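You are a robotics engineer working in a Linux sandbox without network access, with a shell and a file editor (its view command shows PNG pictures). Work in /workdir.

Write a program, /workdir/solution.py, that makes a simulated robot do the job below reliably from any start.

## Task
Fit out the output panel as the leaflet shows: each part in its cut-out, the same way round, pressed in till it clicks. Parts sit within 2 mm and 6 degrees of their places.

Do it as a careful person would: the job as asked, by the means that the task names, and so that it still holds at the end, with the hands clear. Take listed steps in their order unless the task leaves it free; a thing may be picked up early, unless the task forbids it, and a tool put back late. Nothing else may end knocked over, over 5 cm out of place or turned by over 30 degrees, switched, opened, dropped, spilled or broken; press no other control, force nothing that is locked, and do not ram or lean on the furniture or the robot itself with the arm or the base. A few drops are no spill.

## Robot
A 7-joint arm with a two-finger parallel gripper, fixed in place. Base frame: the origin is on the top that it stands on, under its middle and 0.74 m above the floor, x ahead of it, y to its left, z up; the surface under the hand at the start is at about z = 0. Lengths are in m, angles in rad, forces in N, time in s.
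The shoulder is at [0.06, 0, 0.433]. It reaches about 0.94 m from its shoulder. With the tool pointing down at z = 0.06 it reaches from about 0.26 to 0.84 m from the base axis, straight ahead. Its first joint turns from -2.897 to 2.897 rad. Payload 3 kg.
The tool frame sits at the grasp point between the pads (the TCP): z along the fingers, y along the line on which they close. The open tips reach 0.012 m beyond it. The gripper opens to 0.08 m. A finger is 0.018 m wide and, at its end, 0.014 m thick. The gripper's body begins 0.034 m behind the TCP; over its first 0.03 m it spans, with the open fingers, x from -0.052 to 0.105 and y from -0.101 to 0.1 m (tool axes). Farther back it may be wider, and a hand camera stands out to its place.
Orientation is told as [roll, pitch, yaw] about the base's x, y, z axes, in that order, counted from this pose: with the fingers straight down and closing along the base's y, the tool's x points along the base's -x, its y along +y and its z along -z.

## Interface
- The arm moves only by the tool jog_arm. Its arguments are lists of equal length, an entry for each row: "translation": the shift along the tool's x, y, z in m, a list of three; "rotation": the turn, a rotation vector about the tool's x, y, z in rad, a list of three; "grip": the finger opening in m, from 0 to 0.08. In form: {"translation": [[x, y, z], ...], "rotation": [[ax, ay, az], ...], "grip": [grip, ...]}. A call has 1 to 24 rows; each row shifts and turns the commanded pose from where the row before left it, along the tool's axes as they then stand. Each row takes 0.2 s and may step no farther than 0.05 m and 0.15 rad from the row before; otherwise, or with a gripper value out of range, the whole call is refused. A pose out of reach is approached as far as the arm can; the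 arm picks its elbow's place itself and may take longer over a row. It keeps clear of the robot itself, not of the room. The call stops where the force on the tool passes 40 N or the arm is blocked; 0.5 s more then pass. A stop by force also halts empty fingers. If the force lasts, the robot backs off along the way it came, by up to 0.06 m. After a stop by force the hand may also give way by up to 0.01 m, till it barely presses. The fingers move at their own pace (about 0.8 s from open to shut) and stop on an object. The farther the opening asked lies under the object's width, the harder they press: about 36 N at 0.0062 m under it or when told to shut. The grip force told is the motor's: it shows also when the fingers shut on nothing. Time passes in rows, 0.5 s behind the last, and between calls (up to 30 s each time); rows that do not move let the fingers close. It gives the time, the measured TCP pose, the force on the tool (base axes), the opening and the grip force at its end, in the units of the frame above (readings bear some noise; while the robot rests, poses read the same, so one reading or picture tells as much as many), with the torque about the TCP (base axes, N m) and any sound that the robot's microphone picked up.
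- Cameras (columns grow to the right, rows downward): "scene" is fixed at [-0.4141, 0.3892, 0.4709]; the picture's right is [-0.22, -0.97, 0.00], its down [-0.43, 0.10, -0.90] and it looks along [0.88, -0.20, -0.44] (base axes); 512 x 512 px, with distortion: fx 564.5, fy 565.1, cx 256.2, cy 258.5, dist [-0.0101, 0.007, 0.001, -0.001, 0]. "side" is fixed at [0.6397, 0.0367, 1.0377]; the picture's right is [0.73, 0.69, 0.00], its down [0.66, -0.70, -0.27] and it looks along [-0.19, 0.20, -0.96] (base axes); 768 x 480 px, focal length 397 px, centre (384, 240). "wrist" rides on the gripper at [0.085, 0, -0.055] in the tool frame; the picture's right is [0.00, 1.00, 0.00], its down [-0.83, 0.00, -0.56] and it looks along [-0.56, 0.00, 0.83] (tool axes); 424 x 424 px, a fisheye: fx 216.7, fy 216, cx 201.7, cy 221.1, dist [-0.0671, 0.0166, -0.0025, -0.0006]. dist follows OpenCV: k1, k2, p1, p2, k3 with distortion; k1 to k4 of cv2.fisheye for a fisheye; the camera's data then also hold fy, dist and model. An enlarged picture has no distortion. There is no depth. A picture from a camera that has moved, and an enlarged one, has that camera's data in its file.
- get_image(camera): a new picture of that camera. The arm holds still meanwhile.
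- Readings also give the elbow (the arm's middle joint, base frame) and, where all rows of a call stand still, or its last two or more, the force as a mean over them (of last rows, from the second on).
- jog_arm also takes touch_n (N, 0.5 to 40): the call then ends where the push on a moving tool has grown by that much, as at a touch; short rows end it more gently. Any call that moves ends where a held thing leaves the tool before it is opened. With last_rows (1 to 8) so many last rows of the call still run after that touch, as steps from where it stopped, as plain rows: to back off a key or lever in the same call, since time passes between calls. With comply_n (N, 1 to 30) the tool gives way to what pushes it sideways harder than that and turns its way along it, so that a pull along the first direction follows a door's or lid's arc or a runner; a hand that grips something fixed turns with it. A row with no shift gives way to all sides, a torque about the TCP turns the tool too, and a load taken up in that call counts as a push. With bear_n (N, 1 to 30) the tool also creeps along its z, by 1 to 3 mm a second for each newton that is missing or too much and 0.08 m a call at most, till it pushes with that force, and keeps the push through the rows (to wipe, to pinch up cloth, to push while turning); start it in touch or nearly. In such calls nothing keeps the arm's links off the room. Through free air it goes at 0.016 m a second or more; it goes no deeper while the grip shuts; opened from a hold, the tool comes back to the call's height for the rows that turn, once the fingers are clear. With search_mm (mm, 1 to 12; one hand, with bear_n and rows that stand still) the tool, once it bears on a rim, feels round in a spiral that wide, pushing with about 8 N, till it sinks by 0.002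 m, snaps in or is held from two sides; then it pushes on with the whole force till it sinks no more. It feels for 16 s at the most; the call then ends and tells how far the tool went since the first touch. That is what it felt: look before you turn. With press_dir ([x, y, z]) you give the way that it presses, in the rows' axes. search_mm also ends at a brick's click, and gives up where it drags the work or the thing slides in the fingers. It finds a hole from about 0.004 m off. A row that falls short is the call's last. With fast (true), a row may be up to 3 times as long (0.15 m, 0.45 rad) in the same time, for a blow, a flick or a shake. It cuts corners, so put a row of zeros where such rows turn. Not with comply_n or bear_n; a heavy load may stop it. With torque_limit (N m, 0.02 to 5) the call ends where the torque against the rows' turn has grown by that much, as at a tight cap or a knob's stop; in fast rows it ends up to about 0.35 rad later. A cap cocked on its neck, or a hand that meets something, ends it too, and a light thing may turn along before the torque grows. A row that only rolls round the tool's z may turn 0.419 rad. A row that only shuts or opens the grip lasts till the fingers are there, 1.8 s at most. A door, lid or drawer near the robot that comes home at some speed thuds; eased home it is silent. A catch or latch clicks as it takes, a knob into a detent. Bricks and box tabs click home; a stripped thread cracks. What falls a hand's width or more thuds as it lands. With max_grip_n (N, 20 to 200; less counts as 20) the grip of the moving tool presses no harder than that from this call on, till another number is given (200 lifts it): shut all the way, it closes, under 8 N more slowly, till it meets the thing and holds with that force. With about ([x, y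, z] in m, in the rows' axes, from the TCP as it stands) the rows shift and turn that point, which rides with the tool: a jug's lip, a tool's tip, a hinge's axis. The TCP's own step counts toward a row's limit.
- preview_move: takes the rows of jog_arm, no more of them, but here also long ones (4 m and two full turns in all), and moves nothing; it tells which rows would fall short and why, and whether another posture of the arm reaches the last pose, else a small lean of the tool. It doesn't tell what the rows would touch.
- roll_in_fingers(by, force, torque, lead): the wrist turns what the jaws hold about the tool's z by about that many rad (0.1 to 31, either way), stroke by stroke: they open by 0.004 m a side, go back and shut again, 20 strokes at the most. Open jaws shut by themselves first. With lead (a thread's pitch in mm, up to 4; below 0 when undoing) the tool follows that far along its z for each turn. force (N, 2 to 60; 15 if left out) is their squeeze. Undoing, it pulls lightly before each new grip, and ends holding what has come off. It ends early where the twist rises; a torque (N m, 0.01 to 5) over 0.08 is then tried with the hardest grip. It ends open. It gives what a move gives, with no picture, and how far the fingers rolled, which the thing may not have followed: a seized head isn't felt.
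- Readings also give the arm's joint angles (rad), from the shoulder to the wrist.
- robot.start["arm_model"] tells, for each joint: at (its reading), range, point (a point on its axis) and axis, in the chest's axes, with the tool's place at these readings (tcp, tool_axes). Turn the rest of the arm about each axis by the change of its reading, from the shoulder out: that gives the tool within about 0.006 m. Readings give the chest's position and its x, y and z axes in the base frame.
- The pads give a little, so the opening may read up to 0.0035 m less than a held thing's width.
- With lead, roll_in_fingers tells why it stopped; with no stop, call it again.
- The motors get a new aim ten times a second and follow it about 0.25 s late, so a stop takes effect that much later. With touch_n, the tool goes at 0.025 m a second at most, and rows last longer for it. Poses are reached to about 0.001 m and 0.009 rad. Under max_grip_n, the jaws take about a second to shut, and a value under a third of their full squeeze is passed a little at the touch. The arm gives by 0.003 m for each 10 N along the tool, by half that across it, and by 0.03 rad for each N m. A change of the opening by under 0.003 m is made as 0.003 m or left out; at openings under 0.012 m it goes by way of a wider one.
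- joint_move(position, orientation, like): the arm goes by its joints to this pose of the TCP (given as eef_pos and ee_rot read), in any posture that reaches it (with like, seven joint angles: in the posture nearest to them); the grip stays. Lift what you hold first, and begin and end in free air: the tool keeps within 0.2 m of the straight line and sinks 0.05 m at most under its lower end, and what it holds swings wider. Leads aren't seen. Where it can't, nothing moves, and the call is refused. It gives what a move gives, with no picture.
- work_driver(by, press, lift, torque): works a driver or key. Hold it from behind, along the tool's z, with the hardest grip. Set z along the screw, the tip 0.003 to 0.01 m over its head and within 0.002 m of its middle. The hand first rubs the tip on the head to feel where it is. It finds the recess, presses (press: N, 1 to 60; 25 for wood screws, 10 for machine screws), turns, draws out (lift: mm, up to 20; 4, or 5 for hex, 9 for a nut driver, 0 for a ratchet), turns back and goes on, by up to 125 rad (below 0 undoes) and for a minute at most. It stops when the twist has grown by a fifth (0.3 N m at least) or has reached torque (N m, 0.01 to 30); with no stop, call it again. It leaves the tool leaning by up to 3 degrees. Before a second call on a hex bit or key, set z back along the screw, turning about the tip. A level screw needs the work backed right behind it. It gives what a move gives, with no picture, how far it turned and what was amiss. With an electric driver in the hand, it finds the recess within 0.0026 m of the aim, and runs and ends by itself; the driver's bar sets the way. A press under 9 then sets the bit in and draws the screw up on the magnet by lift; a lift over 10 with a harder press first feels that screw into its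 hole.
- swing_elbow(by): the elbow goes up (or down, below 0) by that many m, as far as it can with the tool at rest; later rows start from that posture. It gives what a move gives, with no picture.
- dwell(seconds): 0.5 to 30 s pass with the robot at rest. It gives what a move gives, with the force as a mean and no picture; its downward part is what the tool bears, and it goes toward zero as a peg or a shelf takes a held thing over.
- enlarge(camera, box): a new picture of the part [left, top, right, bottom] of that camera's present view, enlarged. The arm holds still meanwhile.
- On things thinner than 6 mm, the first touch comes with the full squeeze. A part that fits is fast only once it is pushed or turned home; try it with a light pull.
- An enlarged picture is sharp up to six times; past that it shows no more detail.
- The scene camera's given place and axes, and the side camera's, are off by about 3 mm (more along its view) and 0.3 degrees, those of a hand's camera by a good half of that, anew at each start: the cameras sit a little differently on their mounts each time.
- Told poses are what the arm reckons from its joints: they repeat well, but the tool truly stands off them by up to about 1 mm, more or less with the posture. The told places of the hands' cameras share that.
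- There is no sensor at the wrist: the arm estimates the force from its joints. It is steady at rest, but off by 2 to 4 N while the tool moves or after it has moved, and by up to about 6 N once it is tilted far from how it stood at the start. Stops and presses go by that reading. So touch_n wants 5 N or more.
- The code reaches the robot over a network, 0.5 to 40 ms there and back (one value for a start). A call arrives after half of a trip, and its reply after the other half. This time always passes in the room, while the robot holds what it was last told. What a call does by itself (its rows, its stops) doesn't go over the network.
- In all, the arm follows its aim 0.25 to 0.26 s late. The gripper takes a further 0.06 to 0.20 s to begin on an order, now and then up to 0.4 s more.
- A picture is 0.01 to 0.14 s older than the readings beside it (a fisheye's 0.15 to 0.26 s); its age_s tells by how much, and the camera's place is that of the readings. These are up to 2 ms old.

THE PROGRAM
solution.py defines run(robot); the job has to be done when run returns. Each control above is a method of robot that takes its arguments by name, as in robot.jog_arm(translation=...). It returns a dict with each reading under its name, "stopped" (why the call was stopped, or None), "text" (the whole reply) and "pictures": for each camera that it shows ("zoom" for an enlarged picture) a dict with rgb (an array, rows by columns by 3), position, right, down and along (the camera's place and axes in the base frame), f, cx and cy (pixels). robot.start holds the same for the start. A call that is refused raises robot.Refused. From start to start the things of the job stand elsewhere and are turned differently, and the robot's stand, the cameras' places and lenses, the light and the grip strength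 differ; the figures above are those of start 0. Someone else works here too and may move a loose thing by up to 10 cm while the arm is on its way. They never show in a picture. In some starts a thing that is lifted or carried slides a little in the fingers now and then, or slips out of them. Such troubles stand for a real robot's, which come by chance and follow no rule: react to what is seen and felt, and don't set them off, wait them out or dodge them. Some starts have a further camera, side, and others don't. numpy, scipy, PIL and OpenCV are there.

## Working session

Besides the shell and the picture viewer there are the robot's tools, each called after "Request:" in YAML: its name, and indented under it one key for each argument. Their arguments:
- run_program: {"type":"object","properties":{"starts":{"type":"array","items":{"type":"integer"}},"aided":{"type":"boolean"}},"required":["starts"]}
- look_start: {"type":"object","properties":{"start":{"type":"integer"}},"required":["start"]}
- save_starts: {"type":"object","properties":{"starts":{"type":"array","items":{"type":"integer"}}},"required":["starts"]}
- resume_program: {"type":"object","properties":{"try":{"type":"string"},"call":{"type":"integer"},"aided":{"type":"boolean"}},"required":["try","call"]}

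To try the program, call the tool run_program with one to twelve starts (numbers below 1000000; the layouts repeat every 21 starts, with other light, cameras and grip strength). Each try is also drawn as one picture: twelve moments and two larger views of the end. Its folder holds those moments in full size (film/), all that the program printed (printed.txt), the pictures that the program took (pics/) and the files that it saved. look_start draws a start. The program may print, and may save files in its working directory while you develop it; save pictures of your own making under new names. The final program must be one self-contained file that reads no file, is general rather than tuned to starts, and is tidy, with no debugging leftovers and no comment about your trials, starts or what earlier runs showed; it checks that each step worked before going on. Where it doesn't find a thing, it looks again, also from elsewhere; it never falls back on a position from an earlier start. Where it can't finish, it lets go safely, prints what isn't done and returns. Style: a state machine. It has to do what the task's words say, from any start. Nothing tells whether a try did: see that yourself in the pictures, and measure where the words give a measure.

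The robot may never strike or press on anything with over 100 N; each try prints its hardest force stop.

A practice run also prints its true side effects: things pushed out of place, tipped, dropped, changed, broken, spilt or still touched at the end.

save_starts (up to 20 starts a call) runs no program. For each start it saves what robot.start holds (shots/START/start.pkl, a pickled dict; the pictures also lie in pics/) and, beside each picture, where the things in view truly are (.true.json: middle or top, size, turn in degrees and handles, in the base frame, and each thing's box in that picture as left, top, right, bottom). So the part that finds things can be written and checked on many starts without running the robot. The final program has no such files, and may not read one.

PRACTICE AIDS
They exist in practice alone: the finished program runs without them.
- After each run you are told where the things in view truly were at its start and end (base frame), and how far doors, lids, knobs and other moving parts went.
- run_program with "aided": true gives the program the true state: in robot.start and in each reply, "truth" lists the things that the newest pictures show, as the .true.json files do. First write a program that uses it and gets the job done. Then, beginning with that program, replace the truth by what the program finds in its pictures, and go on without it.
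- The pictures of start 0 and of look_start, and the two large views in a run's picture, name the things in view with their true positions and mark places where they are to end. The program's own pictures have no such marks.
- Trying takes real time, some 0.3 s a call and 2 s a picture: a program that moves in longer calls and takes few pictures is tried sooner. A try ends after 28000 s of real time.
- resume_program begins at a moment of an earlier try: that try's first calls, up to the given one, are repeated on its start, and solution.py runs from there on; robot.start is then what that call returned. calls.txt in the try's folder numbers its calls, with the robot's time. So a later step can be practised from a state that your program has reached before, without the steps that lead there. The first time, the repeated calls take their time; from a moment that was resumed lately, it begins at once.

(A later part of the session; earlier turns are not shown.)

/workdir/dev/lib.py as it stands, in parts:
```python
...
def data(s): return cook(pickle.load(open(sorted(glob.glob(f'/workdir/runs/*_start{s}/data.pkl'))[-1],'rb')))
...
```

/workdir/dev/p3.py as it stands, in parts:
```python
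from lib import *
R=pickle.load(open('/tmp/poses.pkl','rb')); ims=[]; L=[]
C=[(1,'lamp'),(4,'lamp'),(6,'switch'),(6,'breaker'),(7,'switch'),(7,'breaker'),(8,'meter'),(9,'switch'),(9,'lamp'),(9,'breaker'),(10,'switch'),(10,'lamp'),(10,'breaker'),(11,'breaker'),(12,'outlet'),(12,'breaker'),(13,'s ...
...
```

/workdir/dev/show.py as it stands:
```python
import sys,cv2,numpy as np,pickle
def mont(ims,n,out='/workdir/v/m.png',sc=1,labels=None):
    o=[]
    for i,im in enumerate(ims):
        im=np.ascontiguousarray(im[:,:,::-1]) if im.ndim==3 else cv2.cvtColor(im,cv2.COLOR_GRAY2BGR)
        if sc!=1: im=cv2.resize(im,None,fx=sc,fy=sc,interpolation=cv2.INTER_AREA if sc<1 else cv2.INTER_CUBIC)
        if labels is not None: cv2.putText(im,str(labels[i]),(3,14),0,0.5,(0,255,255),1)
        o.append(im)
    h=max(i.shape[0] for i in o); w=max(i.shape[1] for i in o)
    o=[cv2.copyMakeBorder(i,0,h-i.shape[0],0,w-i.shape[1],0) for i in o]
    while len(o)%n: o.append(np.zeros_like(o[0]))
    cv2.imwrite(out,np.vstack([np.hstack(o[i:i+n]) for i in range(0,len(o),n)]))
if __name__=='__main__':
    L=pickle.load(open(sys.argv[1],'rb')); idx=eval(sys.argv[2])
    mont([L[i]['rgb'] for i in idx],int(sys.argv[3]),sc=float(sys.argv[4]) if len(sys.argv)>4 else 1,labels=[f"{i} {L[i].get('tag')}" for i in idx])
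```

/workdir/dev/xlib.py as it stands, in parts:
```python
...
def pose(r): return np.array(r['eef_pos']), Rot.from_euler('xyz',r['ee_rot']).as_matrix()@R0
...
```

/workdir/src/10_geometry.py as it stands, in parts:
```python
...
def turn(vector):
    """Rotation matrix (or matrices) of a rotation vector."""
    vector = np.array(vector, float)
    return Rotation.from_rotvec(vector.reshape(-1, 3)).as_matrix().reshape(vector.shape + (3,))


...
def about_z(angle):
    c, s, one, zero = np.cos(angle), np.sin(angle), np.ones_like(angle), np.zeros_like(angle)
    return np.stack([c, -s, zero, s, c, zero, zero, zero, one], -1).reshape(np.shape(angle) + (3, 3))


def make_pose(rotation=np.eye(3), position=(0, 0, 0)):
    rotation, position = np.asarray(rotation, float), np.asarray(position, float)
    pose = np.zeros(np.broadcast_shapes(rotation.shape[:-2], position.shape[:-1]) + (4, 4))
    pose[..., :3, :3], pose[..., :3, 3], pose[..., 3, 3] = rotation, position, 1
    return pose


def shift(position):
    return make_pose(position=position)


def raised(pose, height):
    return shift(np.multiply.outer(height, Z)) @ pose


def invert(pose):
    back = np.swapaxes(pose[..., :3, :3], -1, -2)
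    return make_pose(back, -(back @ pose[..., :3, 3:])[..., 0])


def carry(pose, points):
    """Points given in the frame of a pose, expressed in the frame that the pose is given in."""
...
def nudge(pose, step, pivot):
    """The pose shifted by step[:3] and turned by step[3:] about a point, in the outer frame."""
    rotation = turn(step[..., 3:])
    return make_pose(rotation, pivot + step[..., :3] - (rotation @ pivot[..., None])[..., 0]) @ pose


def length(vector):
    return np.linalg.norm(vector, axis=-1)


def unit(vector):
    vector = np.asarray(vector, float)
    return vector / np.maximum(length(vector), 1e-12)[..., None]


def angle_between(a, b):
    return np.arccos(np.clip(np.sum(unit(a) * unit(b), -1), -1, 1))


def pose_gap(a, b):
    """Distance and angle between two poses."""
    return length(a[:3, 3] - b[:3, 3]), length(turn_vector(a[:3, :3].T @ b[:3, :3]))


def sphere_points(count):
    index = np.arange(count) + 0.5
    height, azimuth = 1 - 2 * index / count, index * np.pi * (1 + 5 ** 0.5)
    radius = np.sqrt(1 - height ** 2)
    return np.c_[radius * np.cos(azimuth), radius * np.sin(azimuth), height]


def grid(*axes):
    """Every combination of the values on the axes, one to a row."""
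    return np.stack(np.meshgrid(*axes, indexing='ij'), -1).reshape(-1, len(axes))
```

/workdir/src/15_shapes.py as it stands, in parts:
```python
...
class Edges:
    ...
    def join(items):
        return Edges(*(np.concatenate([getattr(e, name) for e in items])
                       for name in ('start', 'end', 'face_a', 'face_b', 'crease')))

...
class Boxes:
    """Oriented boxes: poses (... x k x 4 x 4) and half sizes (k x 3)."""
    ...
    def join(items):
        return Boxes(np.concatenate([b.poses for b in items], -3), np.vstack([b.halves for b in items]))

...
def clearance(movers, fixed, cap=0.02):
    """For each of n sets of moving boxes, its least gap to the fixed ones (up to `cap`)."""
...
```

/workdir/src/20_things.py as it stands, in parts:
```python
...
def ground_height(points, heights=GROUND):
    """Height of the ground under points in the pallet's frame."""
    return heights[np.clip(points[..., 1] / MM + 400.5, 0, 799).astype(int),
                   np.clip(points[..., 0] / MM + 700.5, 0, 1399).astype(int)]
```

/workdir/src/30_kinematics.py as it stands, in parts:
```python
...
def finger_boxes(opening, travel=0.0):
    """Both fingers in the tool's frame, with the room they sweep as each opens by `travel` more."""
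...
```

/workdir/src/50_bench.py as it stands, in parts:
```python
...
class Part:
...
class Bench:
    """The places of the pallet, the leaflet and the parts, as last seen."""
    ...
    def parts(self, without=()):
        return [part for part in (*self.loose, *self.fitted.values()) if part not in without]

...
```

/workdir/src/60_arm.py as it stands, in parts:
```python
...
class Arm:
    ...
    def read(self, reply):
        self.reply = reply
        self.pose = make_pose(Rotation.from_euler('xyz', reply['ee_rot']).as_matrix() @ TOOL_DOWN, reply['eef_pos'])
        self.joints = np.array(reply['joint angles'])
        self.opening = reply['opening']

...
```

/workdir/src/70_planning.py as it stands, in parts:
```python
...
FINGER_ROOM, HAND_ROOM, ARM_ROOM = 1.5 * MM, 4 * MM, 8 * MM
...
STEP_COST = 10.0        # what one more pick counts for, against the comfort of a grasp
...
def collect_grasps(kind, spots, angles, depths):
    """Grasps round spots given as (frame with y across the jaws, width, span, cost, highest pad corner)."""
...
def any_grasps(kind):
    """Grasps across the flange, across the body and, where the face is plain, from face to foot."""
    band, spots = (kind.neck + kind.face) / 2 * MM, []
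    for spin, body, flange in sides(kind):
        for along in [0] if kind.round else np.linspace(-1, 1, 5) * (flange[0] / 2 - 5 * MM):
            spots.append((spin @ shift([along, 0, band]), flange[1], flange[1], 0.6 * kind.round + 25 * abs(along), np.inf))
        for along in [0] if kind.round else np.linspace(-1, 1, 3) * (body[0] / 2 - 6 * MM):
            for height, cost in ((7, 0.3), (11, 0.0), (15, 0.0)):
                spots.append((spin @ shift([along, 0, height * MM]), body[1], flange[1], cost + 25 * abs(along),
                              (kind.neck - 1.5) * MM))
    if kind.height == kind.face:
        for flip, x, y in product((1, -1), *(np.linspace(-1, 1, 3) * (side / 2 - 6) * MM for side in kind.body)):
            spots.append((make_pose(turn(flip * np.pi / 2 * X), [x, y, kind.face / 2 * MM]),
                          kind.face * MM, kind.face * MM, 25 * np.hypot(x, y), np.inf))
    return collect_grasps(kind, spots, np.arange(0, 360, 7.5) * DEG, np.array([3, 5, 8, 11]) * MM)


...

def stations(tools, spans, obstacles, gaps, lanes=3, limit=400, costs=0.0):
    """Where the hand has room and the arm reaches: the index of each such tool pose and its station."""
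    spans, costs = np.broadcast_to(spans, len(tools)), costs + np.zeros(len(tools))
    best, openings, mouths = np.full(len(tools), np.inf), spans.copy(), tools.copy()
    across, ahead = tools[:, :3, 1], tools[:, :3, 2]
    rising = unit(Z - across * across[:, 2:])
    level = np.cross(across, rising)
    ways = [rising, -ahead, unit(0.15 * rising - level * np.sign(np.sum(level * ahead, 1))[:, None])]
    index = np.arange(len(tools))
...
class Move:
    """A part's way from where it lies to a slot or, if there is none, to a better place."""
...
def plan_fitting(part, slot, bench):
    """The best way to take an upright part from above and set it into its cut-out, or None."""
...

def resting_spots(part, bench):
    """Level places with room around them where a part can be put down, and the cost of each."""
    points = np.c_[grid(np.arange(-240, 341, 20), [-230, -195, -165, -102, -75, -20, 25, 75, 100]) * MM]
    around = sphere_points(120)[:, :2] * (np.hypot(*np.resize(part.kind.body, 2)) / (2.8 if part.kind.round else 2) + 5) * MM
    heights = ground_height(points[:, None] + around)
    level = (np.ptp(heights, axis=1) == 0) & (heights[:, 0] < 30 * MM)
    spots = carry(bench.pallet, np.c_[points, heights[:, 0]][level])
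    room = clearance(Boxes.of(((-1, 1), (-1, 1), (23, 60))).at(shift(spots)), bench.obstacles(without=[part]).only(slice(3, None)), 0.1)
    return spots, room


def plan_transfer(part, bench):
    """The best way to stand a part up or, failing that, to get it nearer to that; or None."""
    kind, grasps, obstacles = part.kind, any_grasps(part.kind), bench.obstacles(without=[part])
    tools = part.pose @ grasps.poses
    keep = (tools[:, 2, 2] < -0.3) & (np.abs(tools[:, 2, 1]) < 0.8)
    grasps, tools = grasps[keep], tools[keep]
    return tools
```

View /workdir/v/m.png

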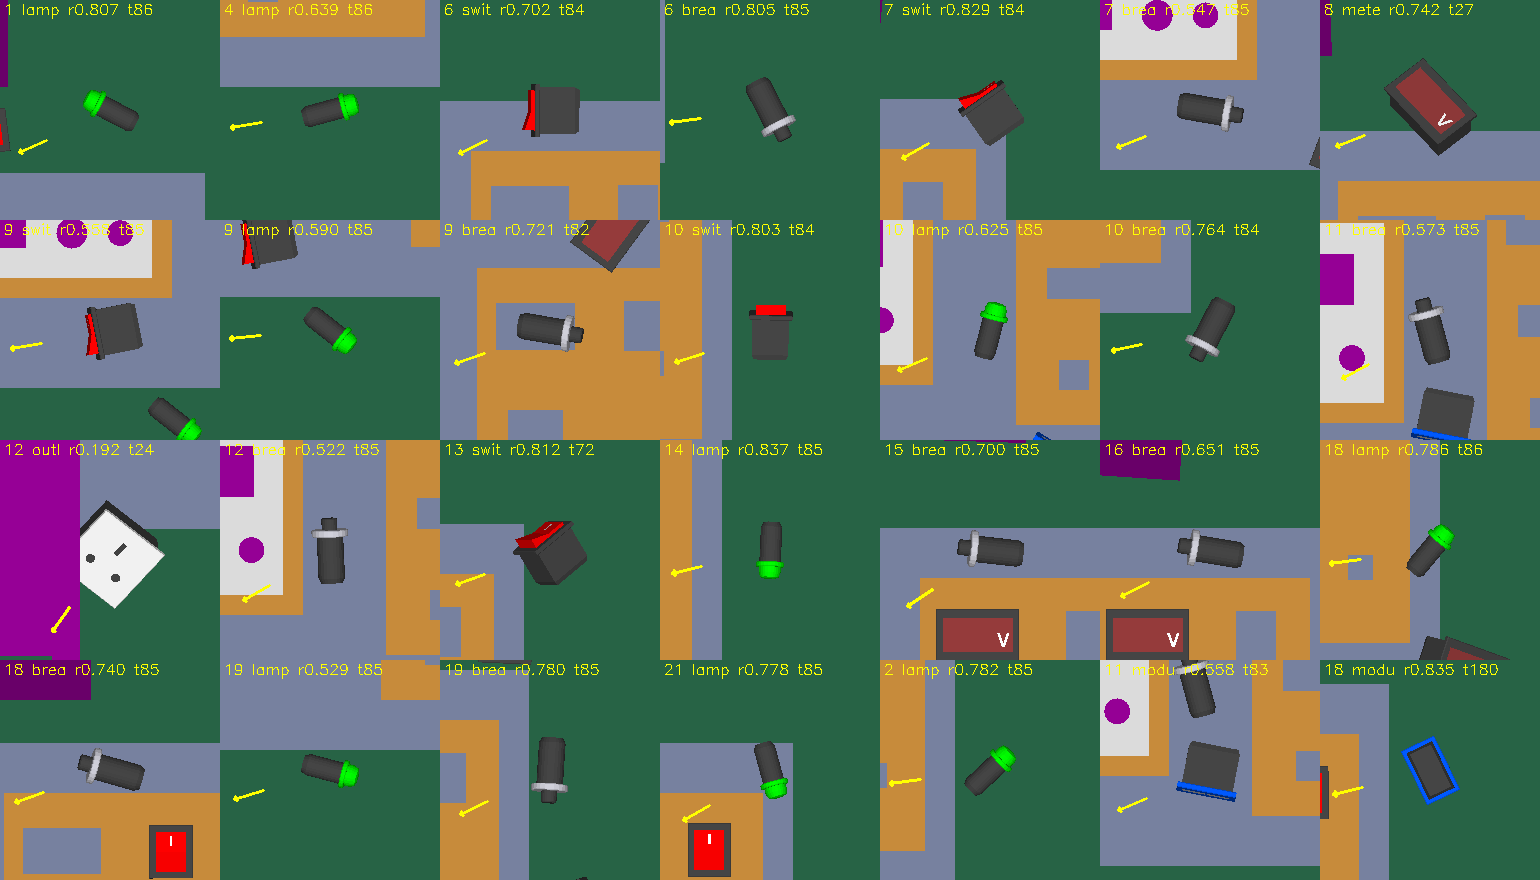

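```bash
cd /workdir; export OMP_NUM_THREADS=1 OPENBLAS_NUM_THREADS=1; python3 - <<'E'
p='/workdir/src/70_planning.py'; s=open(p).read()
a=s.index("    if kind.height == kind.face:"); b=s.index("    return collect_grasps(kind, spots, np.arange(0, 360, 7.5)")
s=s[:a]+'''    offsets = [[0], [0]] if kind.round else [np.linspace(-1, 1, 3) * (side / 2 - 6) * MM for side in kind.body]
    for flip, x, y in product((1, -1), *offsets):
        spots.append((make_pose(turn(flip * np.pi / 2 * X), [x, y, kind.height / 2 * MM]), kind.height * MM,
                      kind.height * MM, 25 * np.hypot(x, y) + (3 if kind.press_gap else 0), np.inf))
'''+s[b:]
s=s.replace('"""Grasps across the flange, across the body and, where the face is plain, from face to foot."""','"""Grasps across the flange, across the body and from face to foot."""')
a=s.index('def resting_spots(')
s=s[:a]+'''def resting_spots(part, bench):
    """Level places where a part can be put down, and how cramped or out of the way each is."""
    points = grid(np.arange(-240, 341, 30), [-235, -200, -170, -100, -75, -20, 25, 75]) * MM
    foot = np.hypot(*np.resize(part.kind.body, 2)) / (2.8 if part.kind.round else 2)
    heights = ground_height(points[:, None] + sphere_points(120)[:, :2] * (foot + 5) * MM)
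    level = (np.ptp(heights, axis=1) == 0) & (heights[:, 0] < 30 * MM)
    spots = carry(bench.pallet, np.c_[points, heights[:, 0]][level])
    obstacles = bench.obstacles(without=[part])
    room = clearance(Boxes.of(((-1, 1), (-1, 1), (110, 111))).at(shift(spots)), obstacles, 0.1)
    beside = np.min([length(spots - other.centre) - other.kind.shape.radius for other in bench.parts([part])]
                    + [np.full(len(spots), 0.1)], 0) - part.kind.shape.radius
    on_pallet = carry(invert(bench.pallet), spots)
    open_ground = ground_height(on_pallet[:, None] + sphere_points(200) * 45 * MM).max(1) < on_pallet[:, 2] + 2 * MM
    costs = (20 * (0.1 - room) + 30 * np.maximum(0.05 - beside, 0) + 1.0 * ~open_ground
             + 12 * np.maximum(np.abs(length((spots - SHOULDER)[:, :2]) - 0.48) - 0.08, 0) + length(on_pallet[:, :2]))
    best = np.argsort(np.where(beside > 20 * MM, costs, np.inf))
    best = np.r_[best[open_ground[best]][:8], best[~open_ground[best]][:10]]
    return spots[best], costs[best]


def ways_up(part, grasps):
    """Ways to put a held part down: the grasp's index, the direction that is up in the part's frame,
    and a cost for the picks that it then still needs."""
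    index = np.arange(len(grasps.poses))
    across = grasps.poses[:, :3, 1]
    lateral = index[np.abs(across[:, 2]) < 0.1]
    leans = [(0, 0)] + [(sign * lean, cost) for sign in (1, -1) for lean, cost in ((7.5, 1.5), (90, STEP_COST))]
    if not part.kind.round:
        leans += [(15, 3), (-15, 3)]
    picks_left = 1.2 + (part.tilt > 60 * DEG) + (part.tilt > 110 * DEG)
    ways = [(lateral, turn(across[lateral] * lean * DEG) @ Z, cost) for lean, cost in leans
            if cost < STEP_COST or part.tilt > 110 * DEG]
    ways.append((index, np.tile(part.pose[2, :3], (len(index), 1)), STEP_COST * picks_left))
    return (np.concatenate([way[0] for way in ways]), np.vstack([way[1] for way in ways]),
            np.concatenate([np.full(len(way[0]), way[2]) for way in ways]))


def standing(kind, ups):
    """Poses of a part with its lowest corner at height 0 and its middle over the origin."""
    axis = unit(np.cross(ups, Z) + 1e-9 * X)
    poses = make_pose(turn(axis * angle_between(ups, Z)[:, None])) @ shift(-kind.shape.middle)
    return raised(poses, -carry(poses, kind.shape.corners)[..., 2].min(1))


def plan_placing(part, grasps, costs, bench):
    """Which of the grasps to use and where to put the part down with it: index, goal, station; or None."""
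    obstacles = bench.obstacles(without=[part])
    spots, spot_costs = resting_spots(part, bench)
    yaws = np.arange(0, 360, 22.5) * DEG
    grounds = make_pose(about_z(yaws), spots[:, None]).reshape(-1, 4, 4)
    index, ups, total = ways_up(part, grasps)
    poses = standing(part.kind, ups)
    tools = poses @ grasps.poses[index]
    floor = Boxes.of(((-900, 900), (-900, 900), (-200, 0)))
    low = clearance(HAND_BOXES.at(tools), floor)
    total = total + costs[index] + 200 * np.maximum(2 * HAND_ROOM - low, 0) + angle_between(tools[:, :3, 2], -Z) ** 2
    possible = (low > -16 * MM) & (clearance(finger_boxes(grasps.spans[index], 4 * MM).at(tools), floor) > FINGER_ROOM)
    found, failed = [], []
    for k in np.flatnonzero(possible)[np.argsort(total[possible])]:
        if len(found) == 3 or len(failed) == 40 or any(total[k] > place.cost for _, _, place in found):
            break
        if any(length(tools[k, 2] - other) < 0.003 for other in failed):
            continue
        options = stations(grounds @ tools[k], grasps.spans[index[k]], obstacles, [4 * MM], lanes=1, limit=20,
                           costs=total[k] + np.repeat(spot_costs, len(yaws)))
        found += [(index[k], grounds[j] @ poses[k], place) for j, place in options[:1]]
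        failed += [] if options else [tools[k, 2]]
    return min(found, key=lambda item: item[2].cost, default=None)


def plan_transfer(part, bench):
    """The best way to stand a part up or, failing that, to get it nearer to that; or None.

    Where the hand cannot come square to the part it comes twisted, and the jaws turn the part.
    """
    grasps, obstacles = any_grasps(part.kind), bench.obstacles(without=[part])
    tools = part.pose @ grasps.poses
    downward = (tools[:, 2, 2] < -0.3) & (np.abs(tools[:, 2, 1]) < 0.8)
    grasps, tools, moves = grasps[downward], tools[downward], []
    spots = carry(tools, 5 * MM * Z)
    for degrees in (0, 15, -15, 30, -30, 45, -45):
        penalty = 0.2 * abs(degrees) + 2 * bool(degrees)
        if any(move.cost < penalty + 6 for move in moves):
            break
        twisted = nudge(tools, np.r_[0, 0, 0, 0, 0, degrees * DEG], spots)
        spans = 2 * np.abs(carry(invert(twisted) @ part.pose, part.kind.shape.corners)[..., 1]).max(1)
        fits = np.flatnonzero(spans < FULL_OPENING - 12 * MM)
        picks = stations(twisted[fits], spans[fits], obstacles, (6 * MM, 3.5 * MM, 2 * MM), costs=grasps.costs[fits] + penalty)
        chosen = grasps[fits[[i for i, _ in picks]]]
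        placing = plan_placing(part, chosen, np.array([pick.cost for _, pick in picks]), bench) if picks else None
        if placing:
            i, goal, place = placing
            place.cost -= picks[i][1].cost
            moves.append(Move(part, chosen.widths[i], picks[i][1], place, goal))
    return min(moves, key=lambda move: move.cost, default=None)
'''
open(p,'w').write(s)
E
cat > dev/p4.py <<'E'
from lib import *
R=pickle.load(open('poses.pkl','rb'))
def settle(kind,goal):
    up=goal[2,:3]
    if up[2]>0.9: return make_pose(about_z(np.arctan2(goal[1,0],goal[0,0])),goal[:3,3]*[1,1,0]+Z*carry(goal,kind.shape.corners)[:,2].min())
    return goal
for s in eval(sys.argv[1]):
    D=data(s); b=Bench(D['pallet']); b.leaflet=D['leaflet']; b.loose=[Part(BYNAME[t['name']],p,True) for (t,V),p in zip(D['parts'],R[s])]
    b.loose.sort(key=lambda p:KINDS.index(p.kind)); out=[]; t0=time.time()
    for part,slot in zip(list(b.loose),SLOTS):
        txt=f'{part.kind.name.split()[-1][:3]}{part.tilt/DEG:.0f}:'
        for step in range(4):
            m=plan_fitting(part,slot,b) if part.tilt<5*DEG else None
            if m: txt+=f'F{m.cost:.0f}'; break
            m=plan_transfer(part,b)
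            if not m: txt+='NONE!!!!'; break
            G=invert(m.goal)@m.place.tool; tw=pose_gap(part.pose@G,m.pick.tool)[1]/DEG
            txt+=('ax' if abs(G[2,1])>.5 else '')+(f'tw{tw:.0f}' if tw>1 else '')+f'>{angle_between(m.goal[:3,2],Z)/DEG:.0f}'+('^' if carry(m.goal,part.kind.shape.corners)[:,2].min()>.008 else '')+f'({m.pick.cost:.0f},{m.place.cost%10:.0f}) '
            part.pose=settle(part.kind,m.goal)
        out.append(txt); b.loose.remove(part); b.fitted[slot]=Part(slot.kind,b.pallet@slot.seat)
    print(s,' | '.join(out),round(time.time()-t0),flush=True)
E
cd dev; python3 p4.py 'SETS[10:]' > /tmp/a.txt & python3 p4.py 'SETS[:10]'; wait; cat /tmp/a.txt
```

```text
1 out31:>0(0,1) F3 | out0:F5 | met1:F2 | mod83:>0(0,1) F2 | swi0:F3 | lam86:NONE!!!! | bre55:>0(2,1) F2 1
2 out0:F3 | out0:F3 | met1:F2 | mod180:tw15>90(8,2) >15^(0,0) F4 | swi170:>170(0,3) >90(1,1) >8(1,4) F2 | lam85:>85(4,3) tw15>8^(7,7) F2 | bre84:tw30>8^(11,6) F2 6
3 out25:>0(0,1) F2 | out0:F4 | met34:>0(0,1) F2 | mod180:>90(3,1) >15^(0,9) F3 | swi85:>0(0,1) F2 | lam48:>0(3,1) F2 | bre83:>0(2,1) F2 2
4 out0:F2 | out0:F2 | met82:>82(0,3) >0(1,1) F2 | mod83:>8(1,3) F2 | swi0:F2 | lam86:NONE!!!! | bre83:>8^(2,9) F2 2
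6 out0:F2 | out0:F4 | met1:F2 | mod83:tw30>8(9,3) F2 | swi84:tw15>8(7,3) F2 | lam85:>85(3,4) ax>85(3,4) >8^(4,7) F2 | bre85:ax>85(6,4) >8^(3,5) F2 4
7 out26:>0(0,1) F3 | out0:F3 | met1:F3 | mod47:>0(0,1) F2 | swi84:axtw15>84(9,3) >0(1,1) F2 | lam85:tw45>8^(14,7) F2 | bre85:ax>85(6,3) >0(3,2) F2 3
8 out0:F3 | out82:>0(0,1) F3 | met27:tw30>0(8,1) F2 | mod84:>0(2,1) F2 | swi133:>90^(1,7) >8(1,3) F2 | lam85:>85(3,3) tw15>8^(8,7) F2 | bre83:>0(3,2) F2 3
9 out0:F2 | out0:F3 | met1:F2 | mod83:>8(2,3) F2 | swi85:ax>85(3,3) >8(1,4) F2 | lam85:tw30>8(11,5) F2 | bre82:NONE!!!! 2
10 out0:F3 | out0:>0(0,1) F2 | met31:>0(0,1) F3 | mod83:>0(2,1) F2 | swi84:ax>84(3,3) >0(1,1) F2 | lam85:NONE!!!! | bre84:tw15>0(8,2) F2 2
11 out3:F3 | out1:>0(0,1) F2 | met1:F2 | mod83:tw15>0(8,1) F2 | swi85:>0(1,1) F2 | lam80:>8(3,3) F2 | bre85:axtw15>85(10,3) >0(3,2) F2 2
12 out1:F2 | out24:tw15>0(6,1) F2 | met1:F2 | mod94:ax>94(1,3) ax>94(0,3) ax>94(0,3) ax>94(0,3)  | swi170:>90(2,1) >8(1,4) F2 | lam51:>0(3,1) F2 | bre85:ax>85(6,3) >8(5,3) F2 6
13 out0:F4 | out0:>0(0,1) F2 | met1:F2 | mod48:>0(0,1) F2 | swi72:ax>72(3,3) >8(2,4) F2 | lam52:>0(2,1) F2 | bre84:>0(2,2) F2 2
14 out82:tw15>0(5,1) F2 | out0:F4 | met1:F2 | mod89:>0(0,1) F2 | swi0:F4 | lam85:NONE!!!! | bre84:>0(1,1) F2 1
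15 out0:F2 | out82:tw15>8(5,3) F2 | met0:F2 | mod180:>90(3,2) >15(0,5) F2 | swi85:>0(1,1) F2 | lam86:>8^(3,7) F2 | bre85:ax>85(5,3) >0(3,2) F2 3
16 out0:F2 | out0:F4 | met1:F2 | mod180:tw15>90(6,3) tw15>15(5,5) F2 | swi0:F2 | lam86:>8^(3,7) F2 | bre85:tw15>8^(8,9) F2 4
17 out0:F2 | out0:F3 | met83:>8(0,3) F2 | mod180:tw15>90(8,2) >15(0,5) F2 | swi39:>0(0,1) F2 | lam87:>8^(4,5) F2 | bre129:>90^(1,1) >0^(2,2) F2 3
18 out0:F3 | out0:>0(0,1) F3 | met38:>0(0,1) F3 | mod180:>180(2,3) >90(0,3) >15^(0,9) F3 | swi0:F2 | lam86:tw45>86(14,3) >8^(3,7) F2 | bre85:axtw15>85(11,3) >0(3,2) F2 4
19 out0:F4 | out0:>0(0,1) F2 | met82:>82(0,3) >8(1,5) F2 | mod81:>0(1,1) F2 | swi1:F3 | lam85:axtw15>85(9,4) tw30>8(11,3) F2 | bre85:NONE!!!! 3
20 out0:F2 | out0:>0(0,1) F2 | met1:F2 | mod81:>0(1,1) F2 | swi85:>0(1,1) F2 | lam86:ax>86(3,4) ax>86(3,4) ax>86(3,4) ax>86(3,4)  | bre54:>0(2,1) F2 3
21 out39:>0(0,1) F2 | out82:>0(0,1) F2 | met83:>15(1,5) F2 | mod89:>0(0,1) F2 | swi0:F2 | lam85:tw30>8(11,3) F2 | bre54:>0(2,1) F2 2
```

```bash
cd /workdir/dev; export OMP_NUM_THREADS=1 OPENBLAS_NUM_THREADS=1; cat > p5.py <<'E'
from lib import *
D=data(6); b=Bench(D['pallet']); b.leaflet=D['leaflet']
for kind,up in ((LAMP,[np.sin(85*DEG),0,np.cos(85*DEG)]),(MODULE,[0,np.sin(84*DEG),np.cos(84*DEG)]),(MODULE,[np.sin(84*DEG),0,np.cos(84*DEG)])):
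  for yaw in (0,90,180):
    p=Part(kind,b.pallet@make_pose(about_z(yaw*DEG),[0,-.2,0])@standing(kind,np.array([up]))[0]); b.loose=[p]; ob=b.obstacles([p])
    g=any_grasps(kind); T=p.pose@g.poses; k=(T[:,2,2]<-0.3)&(np.abs(T[:,2,1])<0.8); g=g[k]; T=T[k]
    st=stations(T,g.spans,ob,(6*MM,3.5*MM,2*MM),costs=g.costs); I=[i for i,_ in st]; g=g[I]; c=np.array([x.cost for _,x in st])
    idx,ups,tot=ways_up(p,g); P=standing(kind,ups); TT=P@g.poses[idx]; floor=Boxes.of(((-900,900),(-900,900),(-200,0)))
    low=clearance(HAND_BOXES.at(TT),floor); fl=clearance(finger_boxes(g.spans[idx],4*MM).at(TT),floor)
    print(kind.name,'head',p.pose[:3,2],len(st))
    for k in sorted(np.flatnonzero(tot==0),key=lambda k:-low[k]+0.003*c[idx[k]])[:3]:
        t=st[idx[k]][1].tool; print('   pick tilt %.0f cost %.1f  place tilt %.0f low %.1f fing %.1f'%(np.arcsin(t[2,0])/DEG,c[idx[k]],np.arcsin(TT[k][2,0])/DEG,low[k]/MM,fl[k]/MM))
    m=plan_transfer(p,b); print('   ->',m.pick.cost,m.place.cost,carry(invert(b.pallet),m.goal[:3,3]),angle_between(m.goal[:3,2],Z)/DEG)
E
python3 p5.py
```

```text
pilot lamp head [-0.996 -0.001  0.087] 60
   pick tilt -25 cost 3.4  place tilt 60 low 5.6 fing 17.5
   pick tilt -18 cost 2.9  place tilt 68 low -3.6 fing 17.0
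   pick tilt -18 cost 2.8  place tilt 68 low -4.3 fing 16.2
   -> 3.361274276324117 2.9186716686545746 [ 0.032 -0.171  0.001] 7.500000000000012
pilot lamp head [ 0.001 -0.996  0.087] 59
   pick tilt 47 cost 3.5  place tilt -38 low 11.0 fing 19.2
   pick tilt -25 cost 2.7  place tilt 60 low 5.6 fing 17.5
   pick tilt -17 cost 2.4  place tilt 68 low -3.6 fing 17.0
   -> 3.487079813293887 1.0071569906823088 [ 0.03 -0.17  0.  ] 0.0
pilot lamp head [0.996 0.001 0.088] 61
   pick tilt 47 cost 3.4  place tilt -38 low 11.0 fing 19.2
   pick tilt -25 cost 2.6  place tilt 60 low 5.6 fing 17.5
   pick tilt -17 cost 2.3  place tilt 68 low -3.6 fing 17.0
   -> 3.3926518443634075 1.007156990682308 [ 0.03 -0.17  0.  ] 0.0
charging module head [ 0.001 -0.995  0.105] 400
   pick tilt -31 cost 0.6  place tilt 52 low 16.0 fing 19.0
   pick tilt -31 cost 0.7  place tilt 52 low 16.0 fing 19.0
   pick tilt -31 cost 0.3  place tilt 52 low 14.2 fing 17.2
   -> 0.2449766090798673 1.218196717577099 [ 0.03 -0.17  0.  ] 0.0
charging module head [0.994 0.001 0.105] 400
   pick tilt -31 cost 0.5  place tilt 52 low 16.0 fing 19.0
   pick tilt -31 cost 0.6  place tilt 52 low 16.0 fing 19.0
   pick tilt -31 cost 0.2  place tilt 52 low 14.2 fing 17.2
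   -> 0.15007945057518915 1.2181967175770987 [ 0.03 -0.17  0.  ] 0.0
charging module head [-0.001  0.995  0.105] 400
   pick tilt 39 cost 1.0  place tilt -45 low -2.4 fing 19.5
   pick tilt 39 cost 1.6  place tilt -45 low -1.0 fing 20.0
   pick tilt -17 cost 1.5  place tilt 68 low -2.2 fing 18.4
   -> 0.963777802746735 2.507001312884448 [ 0.032 -0.171  0.001] 7.500000000000012
charging module head [-0.995 -0.001  0.104] 400
   pick tilt -9 cost 0.1  place tilt 75 low -11.4 fing 17.5
   pick tilt -9 cost 0.4  place tilt 75 low -10.6 fing 18.3
   pick tilt -9 cost 0.2  place tilt 75 low -11.4 fing 17.5
   -> 0.23511758422698253 4.780531719428241 [ 0.034 -0.171  0.004] 14.999999999999995
charging module head [ 0.001 -0.995  0.105] 400
   pick tilt 54 cost 0.4  place tilt -30 low 20.0 fing 17.5
   pick tilt 54 cost 0.4  place tilt -30 low 20.0 fing 14.9
   pick tilt 54 cost 0.4  place tilt -30 low 20.0 fing 17.5
   -> 0.4151098827363815 0.8515821908988461 [ 0.03 -0.17  0.  ] 0.0
charging module head [0.994 0.001 0.105] 400
   pick tilt 54 cost 0.3  place tilt -30 low 20.0 fing 14.9
   pick tilt 54 cost 0.3  place tilt -30 low 20.0 fing 17.5
   pick tilt 54 cost 0.4  place tilt -30 low 20.0 fing 17.5
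   -> 0.325098560308413 0.8516305560841918 [ 0.03 -0.17  0.  ] 0.0
```

```bash
cd /workdir; export OMP_NUM_THREADS=1 OPENBLAS_NUM_THREADS=1; python3 - <<'E'
p='/workdir/src/70_planning.py'; s=open(p).read()
s=s.replace("lanes=3, limit=400,","lanes=3, limit=None,")
s=s.replace("np.arange(0, 360, 7.5) * DEG, np.array([3, 5, 8, 11]) * MM)","np.arange(0, 360, 5) * DEG, np.array([3, 5, 8, 11]) * MM)")
a=s.index('def resting_spots('); b=s.index('def ways_up(')
s=s[:a]+'''def resting_spots(part, bench):
    """Level places for a part, how cramped or out of the way each is, and which lie in the open."""
    points = grid(np.arange(-240, 341, 30), [-265, -235, -200, -165, -140, -104, -75, -20, 25, 75]) * MM
    disc = sphere_points(300)[:, :2]
    foot = np.hypot(*np.resize(part.kind.body, 2)) / (2.8 if part.kind.round else 2)
    heights = ground_height(points[:, None] + disc * (foot + 4) * MM)
    points = np.c_[points, heights[:, 0]][(np.ptp(heights, axis=1) == 0) & (heights[:, 0] < 30 * MM)]
    spots = carry(bench.pallet, points)
    overhead = clearance(Boxes.of(((-1, 1), (-1, 1), (160, 161))).at(shift(spots)), bench.obstacles([part]), 0.11)
    beside = np.min([length(spots - other.centre) - other.kind.shape.radius for other in bench.parts([part])]
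                    + [np.ones(len(spots))], 0) - part.kind.shape.radius
    walled = ground_height(points[:, None, :2] + disc * 40 * MM).max(1) > points[:, 2] + 10 * MM
    in_the_open = (ground_height(points[:, None, :2] + disc * 105 * MM).max(1) == 0) & (beside > 50 * MM)
    costs = (20 * (0.11 - overhead) + 30 * np.maximum(0.06 - beside, 0) + 0.7 * walled + length(points[:, :2])
             + 12 * np.maximum(np.abs(length((spots - SHOULDER)[:, :2]) - 0.5) - 0.07, 0))
    order = np.argsort(costs)
    order = order[beside[order] > 20 * MM]
    raised_up = points[order, 2] > 0
    best = np.r_[order[in_the_open[order]][:5], order[raised_up][:9], order[~in_the_open[order] & ~raised_up][:4]]
    return spots[best], costs[best], in_the_open[best]


'''+s[b:]
s=s.replace("    spots, spot_costs = resting_spots(part, bench)","    spots, spot_costs, in_the_open = resting_spots(part, bench)")
s=s.replace('''        options = stations(grounds @ tools[k], grasps.spans[index[k]], obstacles, [4 * MM], lanes=1, limit=20,
                           costs=total[k] + np.repeat(spot_costs, len(yaws)))
''','''        place_costs = total[k] + np.repeat(spot_costs + 5 * ~in_the_open * (ups[k, 2] < 0.9), len(yaws))
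        place_costs += 1.5 * np.maximum((grounds @ poses[k])[:, :3, 2] @ unit((spots[0] - SHOULDER) * (1 - Z)), 0)
        options = stations(grounds @ tools[k], grasps.spans[index[k]], obstacles, [4 * MM], 1, 20, place_costs)
''')
s=s.replace('''    for degrees in (0, 15, -15, 30, -30, 45, -45):
        penalty = 0.2 * abs(degrees) + 2 * bool(degrees)
        if any(move.cost < penalty + 6 for move in moves):
            break
        twisted = nudge(tools, np.r_[0, 0, 0, 0, 0, degrees * DEG], spots)
''','''    levelling = unit(np.cross(Z, tools[:, :3, 1])) * np.clip(tools[:, 2, 1:2], -7 * DEG, 7 * DEG)
    for degrees, levelled in [(0, 0)] + [(degrees, 1) for degrees in (0, 15, -15, 30, -30, 45, -45)]:
        penalty = 0.25 * abs(degrees) + levelled
        if any(move.cost < penalty + 5 for move in moves):
            break
        twisted = nudge(tools, np.c_[0 * levelling, levelled * levelling], spots)
        twisted = nudge(twisted, np.r_[0, 0, 0, 0, 0, degrees * DEG], spots)
''')
s=s.replace("((7.5, 1.5), (90, STEP_COST))]","((4, 1.2), (8, 4 if part.kind.round else 2), (90, STEP_COST))]").replace("leans += [(15, 3), (-15, 3)]","leans += [(15, 5), (-15, 5)]")
open(p,'w').write(s)
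E
cd dev; python3 p4.py 'SETS[10:]' > /tmp/a.txt & python3 p4.py 'SETS[:10]'; wait; cat /tmp/a.txt
```

```text
1 out31:>0(0,1) F3 | out0:F5 | met1:F2 | mod83:>0(1,1) F2 | swi0:F3 | lam86:NONE!!!! | bre55:>0(2,1) F2 2
2 out0:F3 | out0:F3 | met1:F2 | mod180:>90(3,2) >0(1,1) F2 | swi170:tw17>90^(8,1) >0(1,1) F3 | lam85:>85(4,3) >0(4,1) F2 | bre84:tw30>4^(11,6) F2 7
3 out25:>0(0,1) F2 | out0:F4 | met34:>0(0,1) F2 | mod180:>90(3,2) >0(1,1) F2 | swi85:>0(0,1) F2 | lam48:>0(3,1) F2 | bre83:>0(2,2) F2 4
4 out0:F2 | out0:F2 | met82:>82(0,3) >0(1,1) F2 | mod83:>0(3,1) F2 | swi0:F2 | lam86:axtw16>86(6,4) tw7>0(4,2) F2 | bre83:>4^(2,8) F2 4
6 out0:F2 | out0:F4 | met1:F2 | mod83:tw30>0(9,2) F2 | swi84:tw15>4(6,3) F2 | lam85:>85(3,4) tw6>0^(4,2) F2 | bre85:ax>85(6,4) >0(3,1) F2 5
7 out26:>0(0,1) F3 | out0:F3 | met1:F3 | mod47:>0(0,1) F2 | swi84:axtw16>84(8,3) >0(0,1) F2 | lam85:tw45>0^(15,4) F2 | bre85:tw45>0(15,1) F2 4
8 out0:F3 | out82:>0(0,1) F3 | met27:tw7>0(1,1) F2 | mod84:>0(2,1) F2 | swi133:>90^(1,1) >4(1,3) F2 | lam85:tw5>4^(3,8) F2 | bre83:>0(3,2) F2 3
9 out0:F2 | out0:F3 | met1:F2 | mod83:>8(2,5) F2 | swi85:ax>85(3,3) >0(1,2) F2 | lam85:tw15>4^(10,4) F2 | bre82:NONE!!!! 3
10 out0:F3 | out0:>0(0,1) F2 | met31:>0(0,1) F3 | mod83:>0(2,2) F2 | swi84:ax>84(3,3) >0(0,1) F2 | lam85:axtw16>85(6,4) tw4>0(4,2) F2 | bre84:tw15>0(7,2) F2 4
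11 out3:F3 | out1:>0(0,1) F2 | met1:F2 | mod83:tw15>0(7,1) F2 | swi85:>0(1,1) F2 | lam80:>0^(3,2) F2 | bre85:axtw16>85(9,3) >0^(3,2) F2 3
12 out1:F2 | out24:tw7>0(5,1) F2 | met1:F2 | mod94:ax>94(1,3) tw7>15(2,7) F2 | swi170:>90(2,1) >0(1,2) F2 | lam51:>0(3,1) F2 | bre85:axtw5>85(5,3) >0(3,2) F2 6
13 out0:F4 | out0:>0(0,1) F2 | met1:F2 | mod48:>0(0,1) F2 | swi72:tw46>0(13,1) F2 | lam52:>0(2,1) F2 | bre84:>0(2,2) F2 3
14 out82:tw15>0(5,1) F2 | out0:F4 | met1:F2 | mod89:>0(0,1) F2 | swi0:F4 | lam85:NONE!!!! | bre84:>0(1,1) F2 2
15 out0:F2 | out82:tw15>4(5,3) F2 | met0:F2 | mod180:>90(3,2) >0(1,1) F2 | swi85:>0(1,2) F2 | lam86:tw15>0(9,2) F2 | bre85:ax>85(5,3) >0(3,2) F2 5
16 out0:F2 | out0:F4 | met1:F2 | mod180:>90(1,3) >0(1,3) F2 | swi0:F2 | lam86:>4^(3,7) F2 | bre85:tw17>4^(8,9) F2 4
17 out0:F2 | out0:F3 | met83:>0(1,2) F2 | mod180:tw15>90(8,2) >0(1,1) F2 | swi39:>0(0,1) F2 | lam87:tw3>0^(5,2) F2 | bre129:>90(1,1) >0^(2,2) F2 5
18 out0:F3 | out0:>0(0,1) F3 | met38:>0(0,1) F3 | mod180:>180(1,3) >90(1,2) >0(2,1) F2 | swi0:F2 | lam86:tw45>86(14,3) >0(4,1) F2 | bre85:axtw16>85(8,4) >0(3,2) F2 7
19 out0:F4 | out0:>0(0,1) F2 | met82:>82(0,3) >0(1,1) F2 | mod81:>0(1,2) F2 | swi1:F3 | lam85:axtw16>85(7,4) >0(4,2) F2 | bre85:NONE!!!! 5
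20 out0:F2 | out0:>0(0,1) F2 | met1:F2 | mod81:>0(1,2) F2 | swi85:>0(1,2) F2 | lam86:tw31>0^(11,2) F2 | bre54:>0(2,1) F2 2
21 out39:>0(0,1) F3 | out82:>0(0,1) F2 | met83:>15(1,7) F2 | mod89:>0(0,1) F2 | swi0:F2 | lam85:tw31>0^(12,2) F2 | bre54:>0(1,1) F2 3
```

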